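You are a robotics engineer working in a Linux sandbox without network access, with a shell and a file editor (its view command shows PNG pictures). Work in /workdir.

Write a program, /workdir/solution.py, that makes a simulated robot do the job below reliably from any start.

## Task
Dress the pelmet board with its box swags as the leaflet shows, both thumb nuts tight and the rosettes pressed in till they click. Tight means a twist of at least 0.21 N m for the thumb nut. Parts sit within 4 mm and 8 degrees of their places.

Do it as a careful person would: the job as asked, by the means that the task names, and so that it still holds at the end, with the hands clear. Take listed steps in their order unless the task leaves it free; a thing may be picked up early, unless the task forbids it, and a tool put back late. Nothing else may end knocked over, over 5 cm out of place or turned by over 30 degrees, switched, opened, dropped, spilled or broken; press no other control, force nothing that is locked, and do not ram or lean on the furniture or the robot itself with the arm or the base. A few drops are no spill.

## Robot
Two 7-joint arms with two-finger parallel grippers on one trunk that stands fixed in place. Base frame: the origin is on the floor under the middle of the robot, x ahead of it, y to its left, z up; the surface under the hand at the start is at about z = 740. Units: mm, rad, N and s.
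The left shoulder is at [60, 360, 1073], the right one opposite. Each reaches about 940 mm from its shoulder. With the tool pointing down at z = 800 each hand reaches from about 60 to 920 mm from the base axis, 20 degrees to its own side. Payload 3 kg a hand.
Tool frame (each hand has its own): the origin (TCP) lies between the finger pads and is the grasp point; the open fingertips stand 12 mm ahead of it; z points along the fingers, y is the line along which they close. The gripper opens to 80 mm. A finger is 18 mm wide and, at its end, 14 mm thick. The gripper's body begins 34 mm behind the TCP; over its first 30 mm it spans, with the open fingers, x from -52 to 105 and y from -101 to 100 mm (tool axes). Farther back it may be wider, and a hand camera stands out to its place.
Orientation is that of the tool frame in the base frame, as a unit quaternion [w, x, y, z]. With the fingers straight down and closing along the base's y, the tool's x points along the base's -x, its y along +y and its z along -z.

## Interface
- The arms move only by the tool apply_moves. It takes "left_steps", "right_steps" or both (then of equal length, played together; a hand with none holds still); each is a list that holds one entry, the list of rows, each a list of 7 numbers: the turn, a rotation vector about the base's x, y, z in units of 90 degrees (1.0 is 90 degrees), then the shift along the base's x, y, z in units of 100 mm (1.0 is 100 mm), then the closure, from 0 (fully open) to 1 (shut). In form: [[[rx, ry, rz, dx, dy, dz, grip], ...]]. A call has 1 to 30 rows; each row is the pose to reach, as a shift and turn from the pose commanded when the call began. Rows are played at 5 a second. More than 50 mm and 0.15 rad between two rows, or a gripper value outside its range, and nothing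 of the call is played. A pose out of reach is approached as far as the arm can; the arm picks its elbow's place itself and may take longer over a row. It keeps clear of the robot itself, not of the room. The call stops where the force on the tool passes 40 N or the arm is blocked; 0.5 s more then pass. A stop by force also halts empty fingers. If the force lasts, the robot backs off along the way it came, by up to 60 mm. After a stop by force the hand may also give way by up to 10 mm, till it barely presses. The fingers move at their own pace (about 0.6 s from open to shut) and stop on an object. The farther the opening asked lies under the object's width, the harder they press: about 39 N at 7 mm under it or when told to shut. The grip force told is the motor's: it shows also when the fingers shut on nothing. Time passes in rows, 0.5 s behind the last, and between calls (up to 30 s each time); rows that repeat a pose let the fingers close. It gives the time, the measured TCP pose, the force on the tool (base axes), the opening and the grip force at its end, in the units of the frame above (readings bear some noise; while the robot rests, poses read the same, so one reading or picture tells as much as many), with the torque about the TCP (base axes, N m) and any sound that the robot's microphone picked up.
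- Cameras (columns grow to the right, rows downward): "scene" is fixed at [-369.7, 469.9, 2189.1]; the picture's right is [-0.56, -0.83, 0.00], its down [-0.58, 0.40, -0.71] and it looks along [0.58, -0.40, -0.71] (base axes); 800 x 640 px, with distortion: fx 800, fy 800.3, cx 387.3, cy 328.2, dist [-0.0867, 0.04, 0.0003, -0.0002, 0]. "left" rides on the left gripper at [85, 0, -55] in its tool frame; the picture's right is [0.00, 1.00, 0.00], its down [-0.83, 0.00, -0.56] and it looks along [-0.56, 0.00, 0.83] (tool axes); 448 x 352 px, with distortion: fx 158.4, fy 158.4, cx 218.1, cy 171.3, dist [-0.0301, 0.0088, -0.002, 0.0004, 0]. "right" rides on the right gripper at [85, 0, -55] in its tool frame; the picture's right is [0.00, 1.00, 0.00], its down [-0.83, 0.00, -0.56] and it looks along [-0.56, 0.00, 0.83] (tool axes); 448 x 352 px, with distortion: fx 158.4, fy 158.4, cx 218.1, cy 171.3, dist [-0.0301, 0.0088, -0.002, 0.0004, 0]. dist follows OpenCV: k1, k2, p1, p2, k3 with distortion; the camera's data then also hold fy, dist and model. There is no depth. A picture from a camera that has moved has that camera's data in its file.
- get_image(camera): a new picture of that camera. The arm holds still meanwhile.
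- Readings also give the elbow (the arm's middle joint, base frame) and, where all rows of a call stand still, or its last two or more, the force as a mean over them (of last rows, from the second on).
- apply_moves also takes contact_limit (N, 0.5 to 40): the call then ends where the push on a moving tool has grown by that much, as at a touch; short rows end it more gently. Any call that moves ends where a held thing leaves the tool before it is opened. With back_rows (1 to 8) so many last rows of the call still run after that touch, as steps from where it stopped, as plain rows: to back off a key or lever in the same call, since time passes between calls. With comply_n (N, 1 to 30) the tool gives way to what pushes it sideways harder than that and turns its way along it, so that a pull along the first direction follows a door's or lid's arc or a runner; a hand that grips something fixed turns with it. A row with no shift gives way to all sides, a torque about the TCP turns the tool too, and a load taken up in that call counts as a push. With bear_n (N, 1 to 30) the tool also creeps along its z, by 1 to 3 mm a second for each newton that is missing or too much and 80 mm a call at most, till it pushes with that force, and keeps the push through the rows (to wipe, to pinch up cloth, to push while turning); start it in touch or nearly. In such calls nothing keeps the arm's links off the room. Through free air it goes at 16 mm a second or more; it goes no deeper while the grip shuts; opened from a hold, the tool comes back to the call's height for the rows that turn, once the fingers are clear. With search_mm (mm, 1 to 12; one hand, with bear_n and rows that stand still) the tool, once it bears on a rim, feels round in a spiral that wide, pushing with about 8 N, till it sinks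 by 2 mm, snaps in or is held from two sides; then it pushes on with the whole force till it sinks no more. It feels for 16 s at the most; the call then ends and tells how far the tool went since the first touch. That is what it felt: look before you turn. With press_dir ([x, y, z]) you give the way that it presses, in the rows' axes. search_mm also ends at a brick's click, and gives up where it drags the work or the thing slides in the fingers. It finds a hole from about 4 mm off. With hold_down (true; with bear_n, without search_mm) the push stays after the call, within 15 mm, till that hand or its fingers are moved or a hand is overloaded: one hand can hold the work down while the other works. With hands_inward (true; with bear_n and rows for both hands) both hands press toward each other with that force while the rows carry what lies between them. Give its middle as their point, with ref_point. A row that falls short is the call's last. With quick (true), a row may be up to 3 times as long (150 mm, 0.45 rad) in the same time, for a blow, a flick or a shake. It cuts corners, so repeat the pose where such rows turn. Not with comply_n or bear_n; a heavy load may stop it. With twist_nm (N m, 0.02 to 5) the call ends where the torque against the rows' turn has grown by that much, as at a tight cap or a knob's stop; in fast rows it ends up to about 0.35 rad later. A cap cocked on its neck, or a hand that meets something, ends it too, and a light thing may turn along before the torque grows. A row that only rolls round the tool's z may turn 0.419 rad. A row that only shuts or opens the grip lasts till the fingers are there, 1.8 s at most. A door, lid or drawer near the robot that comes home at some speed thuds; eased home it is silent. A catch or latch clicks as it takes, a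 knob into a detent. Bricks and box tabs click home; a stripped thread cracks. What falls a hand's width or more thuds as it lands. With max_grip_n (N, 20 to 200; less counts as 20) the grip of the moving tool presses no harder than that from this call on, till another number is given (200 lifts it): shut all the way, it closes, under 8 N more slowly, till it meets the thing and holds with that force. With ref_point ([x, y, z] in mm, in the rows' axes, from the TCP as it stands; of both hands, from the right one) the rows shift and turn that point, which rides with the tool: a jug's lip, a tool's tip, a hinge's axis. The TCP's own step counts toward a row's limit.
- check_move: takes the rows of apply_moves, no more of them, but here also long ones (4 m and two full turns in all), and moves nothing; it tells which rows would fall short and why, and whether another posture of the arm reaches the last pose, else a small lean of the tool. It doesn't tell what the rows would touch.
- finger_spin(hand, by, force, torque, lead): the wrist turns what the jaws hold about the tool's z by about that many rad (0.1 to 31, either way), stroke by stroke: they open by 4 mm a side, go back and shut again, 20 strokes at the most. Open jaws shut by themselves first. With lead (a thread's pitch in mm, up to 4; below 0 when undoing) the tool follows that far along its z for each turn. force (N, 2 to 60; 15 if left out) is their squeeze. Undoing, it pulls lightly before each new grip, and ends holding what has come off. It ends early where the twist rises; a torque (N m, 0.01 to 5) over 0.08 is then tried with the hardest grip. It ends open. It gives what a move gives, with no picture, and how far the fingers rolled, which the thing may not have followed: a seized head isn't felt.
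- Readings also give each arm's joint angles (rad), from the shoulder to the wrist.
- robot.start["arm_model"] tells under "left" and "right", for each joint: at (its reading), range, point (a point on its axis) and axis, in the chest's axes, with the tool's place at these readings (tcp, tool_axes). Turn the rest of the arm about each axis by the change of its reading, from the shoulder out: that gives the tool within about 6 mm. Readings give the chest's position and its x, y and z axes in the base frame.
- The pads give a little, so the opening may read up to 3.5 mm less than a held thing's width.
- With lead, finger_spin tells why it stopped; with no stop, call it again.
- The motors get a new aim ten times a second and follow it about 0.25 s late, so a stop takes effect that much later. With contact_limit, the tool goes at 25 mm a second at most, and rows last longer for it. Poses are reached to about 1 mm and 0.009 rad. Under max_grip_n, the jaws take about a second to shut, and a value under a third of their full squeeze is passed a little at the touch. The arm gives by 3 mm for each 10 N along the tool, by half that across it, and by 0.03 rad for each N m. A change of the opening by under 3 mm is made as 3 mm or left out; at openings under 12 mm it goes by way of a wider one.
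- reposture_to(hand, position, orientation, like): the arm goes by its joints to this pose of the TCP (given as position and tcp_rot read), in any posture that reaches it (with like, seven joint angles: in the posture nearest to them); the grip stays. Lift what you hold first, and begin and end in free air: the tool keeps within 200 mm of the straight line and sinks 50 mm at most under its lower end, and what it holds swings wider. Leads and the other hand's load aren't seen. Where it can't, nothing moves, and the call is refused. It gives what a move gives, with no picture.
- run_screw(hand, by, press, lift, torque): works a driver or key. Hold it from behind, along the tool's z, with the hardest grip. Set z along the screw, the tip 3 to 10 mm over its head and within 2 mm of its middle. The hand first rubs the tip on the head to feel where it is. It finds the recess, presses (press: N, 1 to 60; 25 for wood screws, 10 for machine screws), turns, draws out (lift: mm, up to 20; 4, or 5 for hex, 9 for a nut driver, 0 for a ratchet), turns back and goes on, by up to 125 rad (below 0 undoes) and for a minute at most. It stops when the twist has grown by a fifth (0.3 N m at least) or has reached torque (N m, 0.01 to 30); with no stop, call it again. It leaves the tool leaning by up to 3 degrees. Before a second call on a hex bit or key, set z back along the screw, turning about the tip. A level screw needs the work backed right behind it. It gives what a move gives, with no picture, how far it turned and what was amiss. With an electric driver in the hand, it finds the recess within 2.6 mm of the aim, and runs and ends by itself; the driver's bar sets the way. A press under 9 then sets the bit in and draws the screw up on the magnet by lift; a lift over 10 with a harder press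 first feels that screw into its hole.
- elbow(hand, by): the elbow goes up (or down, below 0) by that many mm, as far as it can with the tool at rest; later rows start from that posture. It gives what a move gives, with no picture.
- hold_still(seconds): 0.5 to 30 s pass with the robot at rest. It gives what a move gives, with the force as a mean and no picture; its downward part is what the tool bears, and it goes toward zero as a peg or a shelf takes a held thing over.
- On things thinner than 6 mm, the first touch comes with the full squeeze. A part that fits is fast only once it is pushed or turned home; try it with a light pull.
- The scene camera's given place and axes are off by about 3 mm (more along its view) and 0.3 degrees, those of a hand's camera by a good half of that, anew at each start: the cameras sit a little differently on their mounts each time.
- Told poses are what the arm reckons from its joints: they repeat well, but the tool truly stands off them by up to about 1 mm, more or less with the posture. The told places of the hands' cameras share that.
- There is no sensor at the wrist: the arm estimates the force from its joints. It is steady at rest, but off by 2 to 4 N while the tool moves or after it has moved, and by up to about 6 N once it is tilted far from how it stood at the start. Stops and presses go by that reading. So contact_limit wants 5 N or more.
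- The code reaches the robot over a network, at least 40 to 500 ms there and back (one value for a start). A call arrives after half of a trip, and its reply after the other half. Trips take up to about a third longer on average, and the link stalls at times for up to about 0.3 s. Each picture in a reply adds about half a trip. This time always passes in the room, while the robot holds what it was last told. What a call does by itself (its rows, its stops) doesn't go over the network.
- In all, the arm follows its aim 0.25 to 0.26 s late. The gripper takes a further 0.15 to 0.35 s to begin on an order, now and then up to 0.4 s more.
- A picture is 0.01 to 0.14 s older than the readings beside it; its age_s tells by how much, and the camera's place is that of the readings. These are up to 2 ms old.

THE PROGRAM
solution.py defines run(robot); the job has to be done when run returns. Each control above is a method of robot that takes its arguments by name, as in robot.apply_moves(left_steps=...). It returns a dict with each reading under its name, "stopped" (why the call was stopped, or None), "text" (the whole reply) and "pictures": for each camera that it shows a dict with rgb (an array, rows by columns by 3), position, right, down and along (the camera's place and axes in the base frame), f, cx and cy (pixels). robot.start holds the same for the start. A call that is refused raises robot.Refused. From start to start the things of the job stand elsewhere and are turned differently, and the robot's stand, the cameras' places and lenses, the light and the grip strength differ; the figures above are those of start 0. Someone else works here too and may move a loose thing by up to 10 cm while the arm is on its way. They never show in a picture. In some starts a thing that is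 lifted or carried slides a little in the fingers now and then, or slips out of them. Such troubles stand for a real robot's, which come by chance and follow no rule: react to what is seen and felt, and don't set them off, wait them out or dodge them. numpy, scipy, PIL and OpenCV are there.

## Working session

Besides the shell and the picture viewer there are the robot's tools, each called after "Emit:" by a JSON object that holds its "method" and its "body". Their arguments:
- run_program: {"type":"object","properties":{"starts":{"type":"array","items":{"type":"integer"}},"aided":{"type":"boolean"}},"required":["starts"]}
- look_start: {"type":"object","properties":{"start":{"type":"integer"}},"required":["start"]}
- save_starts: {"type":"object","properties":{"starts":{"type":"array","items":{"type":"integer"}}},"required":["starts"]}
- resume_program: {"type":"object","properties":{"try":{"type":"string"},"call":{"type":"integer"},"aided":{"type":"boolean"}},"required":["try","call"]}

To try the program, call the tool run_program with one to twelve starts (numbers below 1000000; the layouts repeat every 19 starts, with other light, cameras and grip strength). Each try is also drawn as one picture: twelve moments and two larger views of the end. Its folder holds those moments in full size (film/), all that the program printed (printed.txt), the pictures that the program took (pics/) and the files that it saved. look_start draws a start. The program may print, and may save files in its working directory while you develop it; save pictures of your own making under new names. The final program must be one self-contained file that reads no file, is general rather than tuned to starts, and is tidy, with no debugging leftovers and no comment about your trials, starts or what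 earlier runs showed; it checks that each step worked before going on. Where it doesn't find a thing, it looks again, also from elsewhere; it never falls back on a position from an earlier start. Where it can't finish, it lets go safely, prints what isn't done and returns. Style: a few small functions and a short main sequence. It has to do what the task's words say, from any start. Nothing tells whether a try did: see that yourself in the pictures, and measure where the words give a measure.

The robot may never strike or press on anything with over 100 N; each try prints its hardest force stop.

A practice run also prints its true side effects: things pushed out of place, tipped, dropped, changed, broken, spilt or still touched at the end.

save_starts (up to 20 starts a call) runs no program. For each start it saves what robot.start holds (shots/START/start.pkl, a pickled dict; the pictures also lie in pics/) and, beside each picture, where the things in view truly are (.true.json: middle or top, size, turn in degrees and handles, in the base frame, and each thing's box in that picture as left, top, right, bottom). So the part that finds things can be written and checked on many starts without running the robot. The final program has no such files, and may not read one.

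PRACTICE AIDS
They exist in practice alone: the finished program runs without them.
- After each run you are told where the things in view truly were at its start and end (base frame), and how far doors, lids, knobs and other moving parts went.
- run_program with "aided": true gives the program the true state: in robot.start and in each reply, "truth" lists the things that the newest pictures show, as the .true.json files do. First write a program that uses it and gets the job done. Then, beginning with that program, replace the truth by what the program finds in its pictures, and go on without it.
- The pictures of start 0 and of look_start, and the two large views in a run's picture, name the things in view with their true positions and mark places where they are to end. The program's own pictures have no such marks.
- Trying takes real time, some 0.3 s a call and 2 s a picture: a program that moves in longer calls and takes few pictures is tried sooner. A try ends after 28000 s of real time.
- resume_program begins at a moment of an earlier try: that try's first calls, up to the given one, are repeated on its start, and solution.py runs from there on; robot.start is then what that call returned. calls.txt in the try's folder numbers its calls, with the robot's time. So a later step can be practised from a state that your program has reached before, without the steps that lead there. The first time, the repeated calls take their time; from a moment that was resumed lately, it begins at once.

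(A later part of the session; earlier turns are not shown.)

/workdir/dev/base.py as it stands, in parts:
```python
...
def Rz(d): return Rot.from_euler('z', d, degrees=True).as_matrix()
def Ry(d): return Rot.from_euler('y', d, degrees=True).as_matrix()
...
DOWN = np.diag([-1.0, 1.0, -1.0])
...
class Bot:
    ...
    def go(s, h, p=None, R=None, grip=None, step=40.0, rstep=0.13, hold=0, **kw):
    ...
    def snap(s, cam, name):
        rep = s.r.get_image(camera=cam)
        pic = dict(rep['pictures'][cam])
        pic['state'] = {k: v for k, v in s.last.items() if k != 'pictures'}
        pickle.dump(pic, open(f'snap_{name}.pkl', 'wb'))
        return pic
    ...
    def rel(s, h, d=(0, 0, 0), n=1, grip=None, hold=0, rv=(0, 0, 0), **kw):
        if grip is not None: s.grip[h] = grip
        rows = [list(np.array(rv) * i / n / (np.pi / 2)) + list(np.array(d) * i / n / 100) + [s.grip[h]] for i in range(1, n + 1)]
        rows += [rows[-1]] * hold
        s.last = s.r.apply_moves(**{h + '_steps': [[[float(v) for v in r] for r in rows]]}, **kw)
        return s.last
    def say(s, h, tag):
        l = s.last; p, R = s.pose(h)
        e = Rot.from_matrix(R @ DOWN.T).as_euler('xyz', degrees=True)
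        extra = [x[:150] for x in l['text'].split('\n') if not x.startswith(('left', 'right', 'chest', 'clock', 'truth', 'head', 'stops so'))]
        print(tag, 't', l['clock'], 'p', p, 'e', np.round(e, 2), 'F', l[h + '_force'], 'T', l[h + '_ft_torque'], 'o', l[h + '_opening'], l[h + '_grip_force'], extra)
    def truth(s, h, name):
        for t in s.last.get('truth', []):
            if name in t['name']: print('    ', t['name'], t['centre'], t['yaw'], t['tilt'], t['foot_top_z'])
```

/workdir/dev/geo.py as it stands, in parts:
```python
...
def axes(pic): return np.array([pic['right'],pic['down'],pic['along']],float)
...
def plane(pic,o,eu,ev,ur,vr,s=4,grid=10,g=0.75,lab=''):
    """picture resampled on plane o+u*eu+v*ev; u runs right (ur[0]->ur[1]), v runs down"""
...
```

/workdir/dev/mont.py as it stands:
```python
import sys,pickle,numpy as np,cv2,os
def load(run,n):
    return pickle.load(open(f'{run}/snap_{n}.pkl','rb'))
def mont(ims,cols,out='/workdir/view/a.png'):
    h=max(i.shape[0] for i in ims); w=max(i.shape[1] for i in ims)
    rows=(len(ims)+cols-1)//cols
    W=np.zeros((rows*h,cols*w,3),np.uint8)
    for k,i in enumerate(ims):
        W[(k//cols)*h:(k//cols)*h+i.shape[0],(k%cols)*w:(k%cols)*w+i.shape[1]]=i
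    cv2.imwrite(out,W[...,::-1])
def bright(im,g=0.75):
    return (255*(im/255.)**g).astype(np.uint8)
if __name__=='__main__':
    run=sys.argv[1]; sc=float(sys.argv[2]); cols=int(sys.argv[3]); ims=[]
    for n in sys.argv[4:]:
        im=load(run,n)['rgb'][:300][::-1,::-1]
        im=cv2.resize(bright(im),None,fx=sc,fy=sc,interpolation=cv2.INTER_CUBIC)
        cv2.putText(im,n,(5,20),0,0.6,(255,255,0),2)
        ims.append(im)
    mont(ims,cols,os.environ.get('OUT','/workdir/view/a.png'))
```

View /workdir/view/a.png

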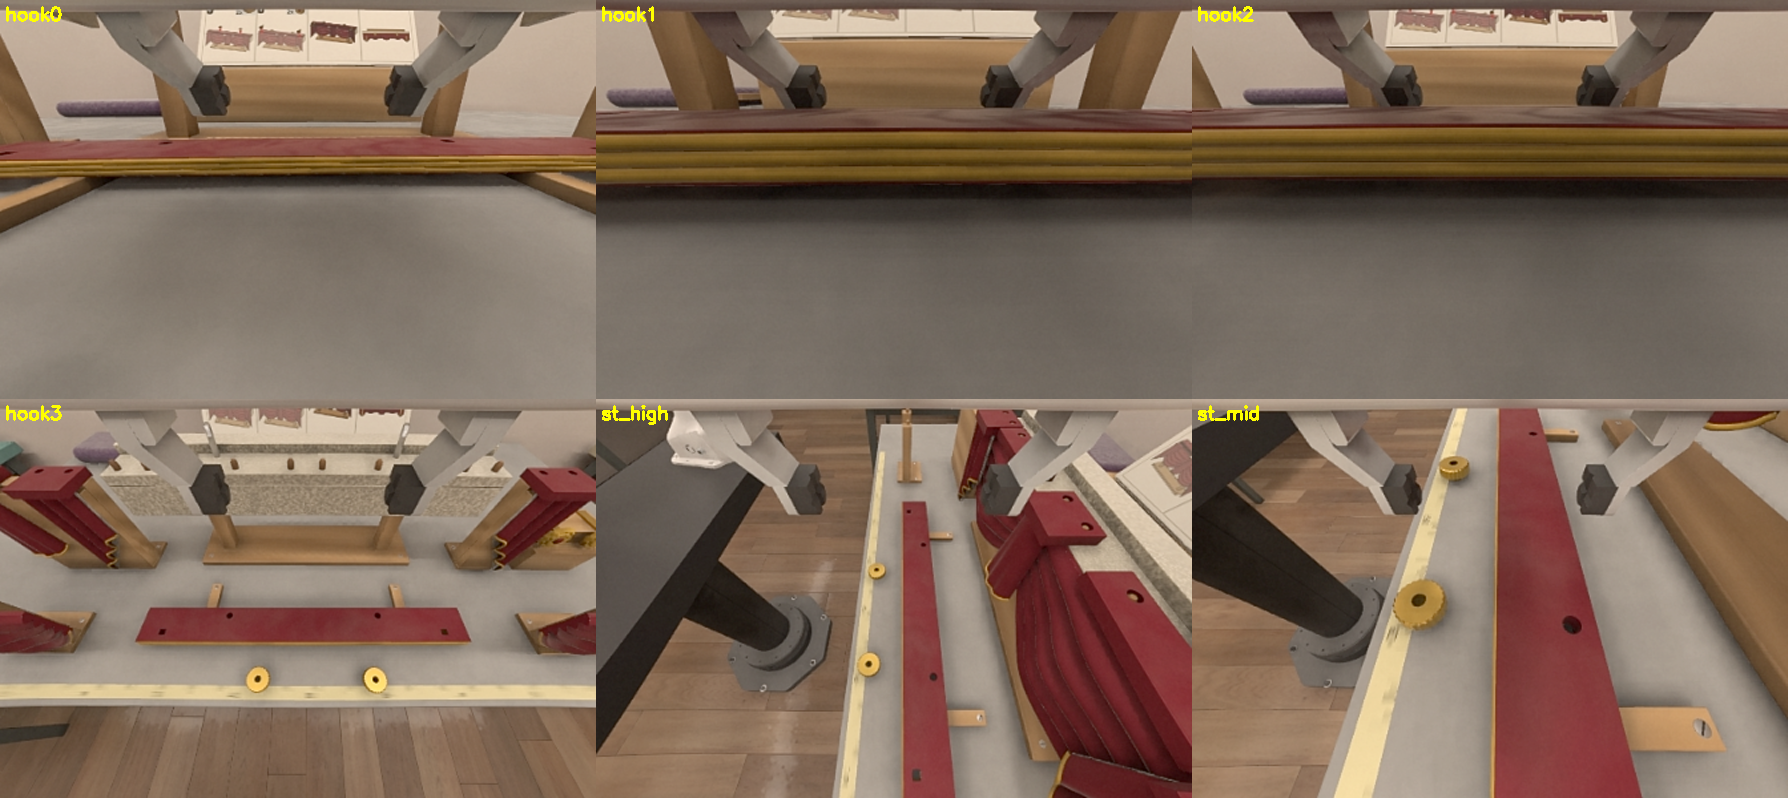

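```bash
cd /workdir; cat > dev/e7.py <<'EOF'
def run(robot):
    b = Bot(robot); h = 'right'; RR = Rz(90) @ DOWN
    T = Ry(-35) @ DOWN
    b.go(h, [570, -209, 900], RR); b.go(h, [570, -147, 900], DOWN)
    b.go(h, [600, -147, 810], T, grip=0)
    b.go(h, [641, -147, 782], T, step=10, contact_limit=8); b.say(h, 'over')
    b.go(h, [647, -147, 770], T, step=2, contact_limit=8); b.say(h, 'behind')
    for i in range(3):
        b.rel(h, [-4, 0, 0], n=2, hold=2); b.say(h, 'drawn')
    b.rel(h, [4, 0, 0]); b.rel(h, [0, 0, 30], n=2); b.snap(h, 'x')
    b.go(h, [570, -147, 900], DOWN);  b.truth(h, 'strip')
    b.go(h, [570, -209, 900], RR)
    b.go(h, [588, -209, 800], RR, step=20); b.snap(h, 'st_over')
    b.go(h, [600, -209, 780], RR, step=4, contact_limit=8, grip=0.15); b.say(h, 'in')
    b.go(h, [600, -209, 764], RR, step=4, contact_limit=8); b.say(h, 'down')
    b.rel(h, grip=1); b.say(h, 'shut'); b.snap(h, 'st_shut')
    b.rel(h, [0, 0, 20], n=4, hold=3); b.say(h, 'lift'); b.snap(h, 'st_lift')
    b.rel(h, [-15, 0, 10], n=2)
    b.go(h, [585, -209, 1010], RR); b.snap(h, 'st_up'); b.say(h, 'up')
    b.go(h, [700, -212, 1000], RR); b.snap(h, 'st_front'); b.say(h, 'front'); b.truth(h, 'strip')
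    b.go(h, [751, -212, 990], RR); b.snap(h, 'st_above'); b.say(h, 'above'); b.truth(h, 'strip')
EOF
cat dev/base.py dev/e7.py > solution.py
```

```text
(no output)
```

Emit:
{"method": "resume_program", "body": {"try": "runs/010_start9", "call": 135, "aided": true}}

```text
start 9: the program ran to its end; ended at 223 s after 28 calls; force stops 0; side effects: pm strip is still touched; picture: runs/011_start9/film.png
truly, at the start (base frame, mm): sample swag middle [587.0, 235.0, 815.0], turned -90.0 degrees; sample swag middle [587.0, -535.0, 815.0], turned -90.0 degrees; pleated tail middle [733.0, 160.0, 832.0], turned -90.0 degrees; pleated tail middle [733.0, -460.0, 832.0], turned -90.0 degrees; fabric bell middle [732.0, 260.0, 858.0], turned -90.0 degrees; cover strip middle [685.0, -147.0, 756.0], turned -89.0 degrees; thumb nut middle [598.0, -89.0, 747.0], turned -63.0 degrees; gold rosette middle [761.0, -554.0, 814.0], turned -90.0 degrees; thumb nut middle [617.0, -241.0, 747.0], turned -79.0 degrees; gold rosette middle [761.0, -626.0, 814.0], turned -90.0 degrees
truly, at the end (base frame, mm): sample swag middle [727.0, -35.0, 870.0], turned -90.0 degrees; sample swag middle [727.0, -264.0, 870.0], turned -90.0 degrees; pleated tail middle [724.0, 52.0, 851.0], turned -90.0 degrees; pleated tail middle [724.0, -352.0, 851.0], turned -89.0 degrees; fabric bell middle [723.0, -150.0, 877.0], turned -90.0 degrees; cover strip middle [752.0, -150.0, 981.0], turned -91.0 degrees; thumb nut middle [540.0, -88.0, 747.0], turned -69.0 degrees; gold rosette middle [761.0, -554.0, 814.0], turned -90.0 degrees; thumb nut middle [540.0, -240.0, 747.0], turned -79.0 degrees; gold rosette middle [761.0, -626.0, 814.0], turned -90.0 degrees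; pelmet leaflet middle [1069.0, -150.0, 973.0], turned -90.0 degrees
over t 193.1 p [ 640.6 -146.7  782.3] e [  0.35 -35.06  -0.35] F [-2.5, -1.5, -1.3] T [-0.02, -0.5, 0.05] o 80.1 0.0 []
behind t 195.3 p [ 647.6 -146.9  770.4] e [ -0.09 -34.66  -0.09] F [-2.2, -2.2, 0.0] T [0.28, -0.19, 0.19] o 80.1 0.0 []
drawn t 196.7 p [ 643.7 -147.2  770.4] e [ -0.09 -34.66  -0.09] F [0.8, -0.9, -0.7] T [0.3, -0.02, -0.09] o 80.1 0.1 []
drawn t 198.2 p [ 640.  -146.7  770.6] e [ -0.09 -34.8   -0.09] F [0.8, -1.1, 1.4] T [0.21, 0.05, 0.0] o 80.1 0.0 []
drawn t 199.6 p [ 635.9 -147.1  770.4] e [ -0.09 -34.66  -0.09] F [1.4, -0.9, 2.9] T [-0.02, 0.06, 0.0] o 80.1 0.0 []
     cover strip [606.0, -146.0, 756.0] -90.0 0 [750.0, 762.0]
in t 211.4 p [ 599.7 -209.   779.7] e [ 0.08  0.08 89.92] F [-0.4, -0.4, 0.5] T [0.04, -0.17, -0.16] o 68.0 0.1 []
down t 212.9 p [ 600.  -208.7  763.9] e [ 0.08  0.08 89.92] F [-0.5, -0.4, 1.0] T [0.08, -0.13, 0.06] o 68.0 0.1 []
shut t 214.6 p [ 600.  -209.1  764. ] e [ 0.    0.   89.84] F [-0.7, 0.7, 0.8] T [-0.07, -0.24, 0.02] o 51.7 33.3 []
lift t 216.8 p [ 599.8 -209.6  784.1] e [ 0.   -0.16 89.92] F [-0.3, -0.7, -0.6] T [-0.04, -0.07, -0.11] o 51.7 33.1 []
up t 219.9 p [ 584.6 -208.8 1009.2] e [ 0.08 -0.08 89.92] F [0.1, -0.7, -2.4] T [-0.01, -0.09, -0.1] o 51.7 33.0 []
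front t 221.4 p [ 700.5 -211.8 1000.7] e [-0.08 -0.08 89.92] F [0.4, 0.9, -0.5] T [-0.07, 0.02, -0.14] o 51.7 32.9 []
     cover strip [702.0, -149.0, 992.0] -91.0 1 [983.0, 1002.0]
above t 222.7 p [ 750.6 -211.9  989.7] e [-0.08  0.08 90.  ] F [-0.5, 0.2, 0.2] T [-0.1, 0.04, -0.22] o 51.7 33.5 []
     cover strip [752.0, -149.0, 981.0] -91.0 1 [971.0, 991.0]
```

```bash
cd /workdir; R=$(ls -d runs/*|tail -1); echo $R; head -3 $R/printed.txt; tail -1 $R/calls.txt; python3 dev/mont.py $R 1.33 3 st_over st_shut st_lift st_up st_front st_above
```

```text
runs/011_start9
over t 193.1 p [ 640.6 -146.7  782.3] e [  0.35 -35.06  -0.35] F [-2.5, -1.5, -1.3] T [-0.02, -0.5, 0.05] o 80.1 0.0 []
behind t 195.3 p [ 647.6 -146.9  770.4] e [ -0.09 -34.66  -0.09] F [-2.2, -2.2, 0.0] T [0.28, -0.19, 0.19] o 80.1 0.0 []
drawn t 196.7 p [ 643.7 -147.2  770.4] e [ -0.09 -34.66  -0.09] F [0.8, -0.9, -0.7] T [0.3, -0.02, -0.09] o 80.1 0.1 []
163 222.8 s get_image
```

View /workdir/view/a.png

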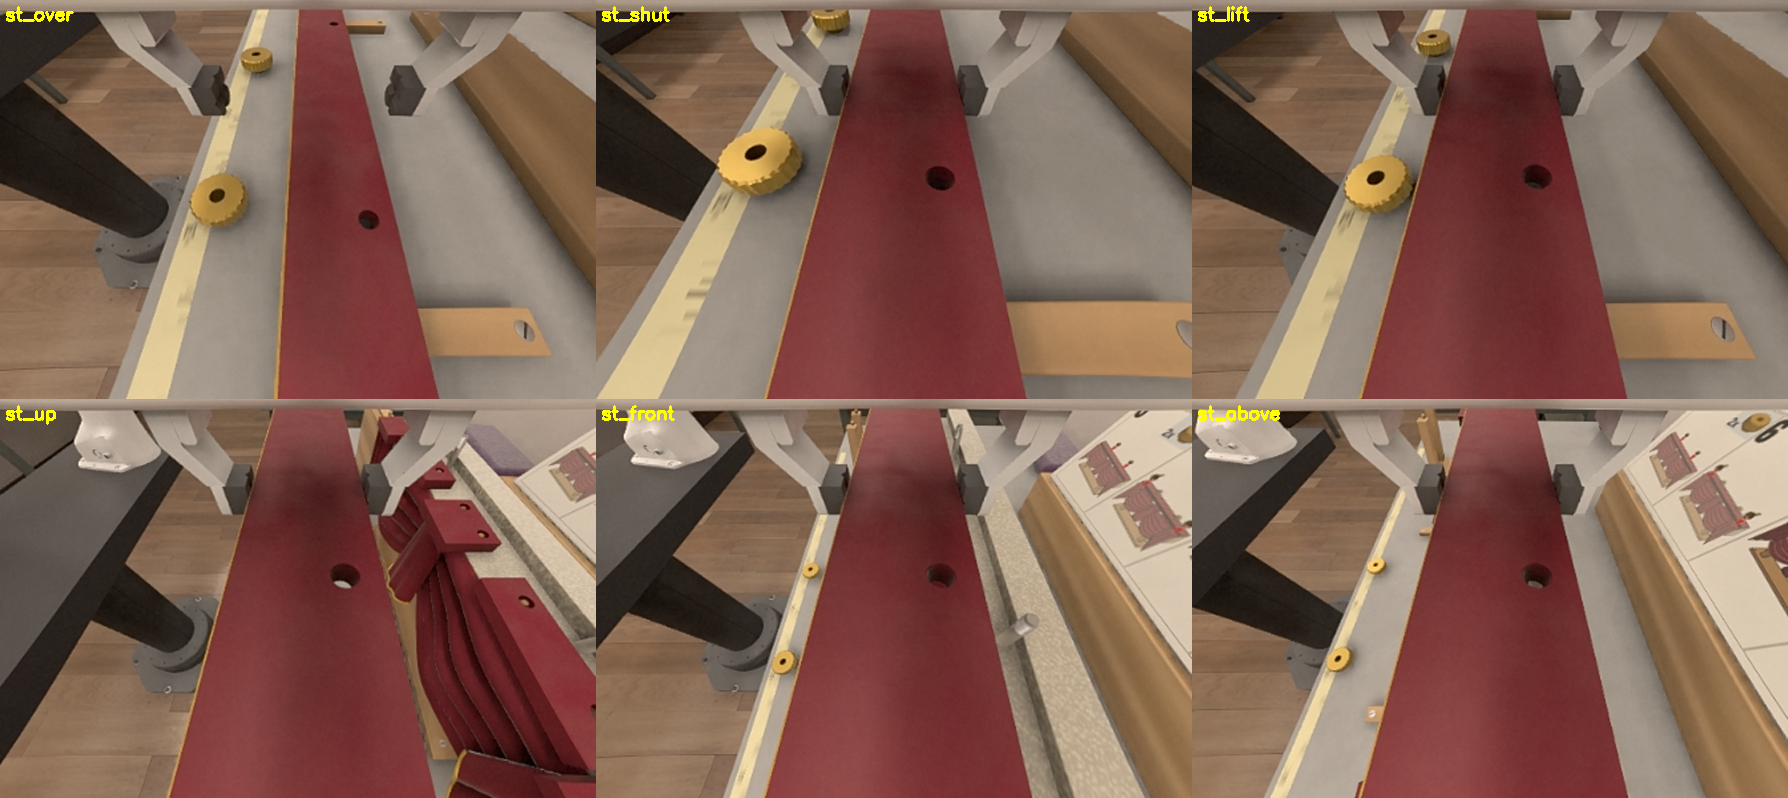

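```bash
cd /workdir
cd dev; cat > m2.py <<'EOF'
from geo import *
ims=[]
for i,h in [(0,'right'),(2,'left'),(9,'right')]:
    s=pickle.load(open(f'../shots/{i}/start.pkl','rb')); p=s['pictures'][h]
    print(p['f'],p['cx'],p['cy'],p['dist'])
    from scipy.spatial.transform import Rotation as Rot
    q=s[h+'_tcp_rot']; R=Rot.from_quat([q[1],q[2],q[3],q[0]]).as_matrix(); t=np.array(s[h+'_position'])
    print((p['position']-t)@R, axes(p)@R)
    im=plane(p,t+9*R[:,0],R[:,1],R[:,2],(-70,70),(-34,26),s=12,grid=5)
    ims.append(im)
mont(ims,1)
for i in range(19):
    s=pickle.load(open(f'../shots/{i}/start.pkl','rb')); print([(p['f'],p['cx'],p['cy']) for p in s['pictures'].values()][1:],s['left_opening'],s['right_opening'])
EOF
python3 m2.py
```

```text
158.4 218.1 171.3 [-0.0301  0.0088 -0.002   0.0004  0.    ]
[ 84.7   0.2 -55.3] [[ 1.400e-03  1.000e+00 -3.000e-04]
 [-8.267e-01  1.000e-03 -5.627e-01]
 [-5.627e-01  1.200e-03  8.267e-01]]
158.4 218.1 171.3 [-0.0301  0.0088 -0.002   0.0004  0.    ]
[ 84.9   0.1 -54.7] [[-6.000e-04  1.000e+00 -1.400e-03]
 [-8.279e-01 -1.300e-03 -5.608e-01]
 [-5.608e-01  9.000e-04  8.279e-01]]
158.4 218.1 171.3 [-0.0301  0.0088 -0.002   0.0004  0.    ]
[ 85.21062969  -0.2        -55.22968937] [[-5.01998998e-04  1.00000000e+00  9.98998001e-04]
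 [-8.27278144e-01  2.00000000e-04 -5.61755678e-01]
 [-5.61755678e-01 -1.10000000e-03  8.27278144e-01]]
[(158.4, 218.1, 171.3), (158.4, 218.1, 171.3)] 80.0 80.0
[(158.4, 218.1, 171.3), (158.4, 218.1, 171.3)] 80.0 80.0
[(158.4, 218.1, 171.3), (158.4, 218.1, 171.3)] 80.0 80.0
[(158.4, 218.1, 171.3), (158.4, 218.1, 171.3)] 80.0 80.0
[(158.4, 218.1, 171.3), (158.4, 218.1, 171.3)] 80.1 80.1
[(158.4, 218.1, 171.3), (158.4, 218.1, 171.3)] 79.9 79.9
[(158.4, 218.1, 171.3), (158.4, 218.1, 171.3)] 80.0 80.0
[(158.4, 218.1, 171.3), (158.4, 218.1, 171.3)] 80.2 80.2
[(158.4, 218.1, 171.3), (158.4, 218.1, 171.3)] 80.0 80.0
[(158.4, 218.1, 171.3), (158.4, 218.1, 171.3)] 80.1 80.1
[(158.4, 218.1, 171.3), (158.4, 218.1, 171.3)] 80.1 80.1
[(158.4, 218.1, 171.3), (158.4, 218.1, 171.3)] 80.1 80.1
[(158.4, 218.1, 171.3), (158.4, 218.1, 171.3)] 80.0 80.0
[(158.4, 218.1, 171.3), (158.4, 218.1, 171.3)] 80.1 80.1
[(158.4, 218.1, 171.3), (158.4, 218.1, 171.3)] 80.0 80.0
[(158.4, 218.1, 171.3), (158.4, 218.1, 171.3)] 80.0 80.0
[(158.4, 218.1, 171.3), (158.4, 218.1, 171.3)] 80.0 80.0
[(158.4, 218.1, 171.3), (158.4, 218.1, 171.3)] 80.1 80.1
[(158.4, 218.1, 171.3), (158.4, 218.1, 171.3)] 80.0 80.0
```

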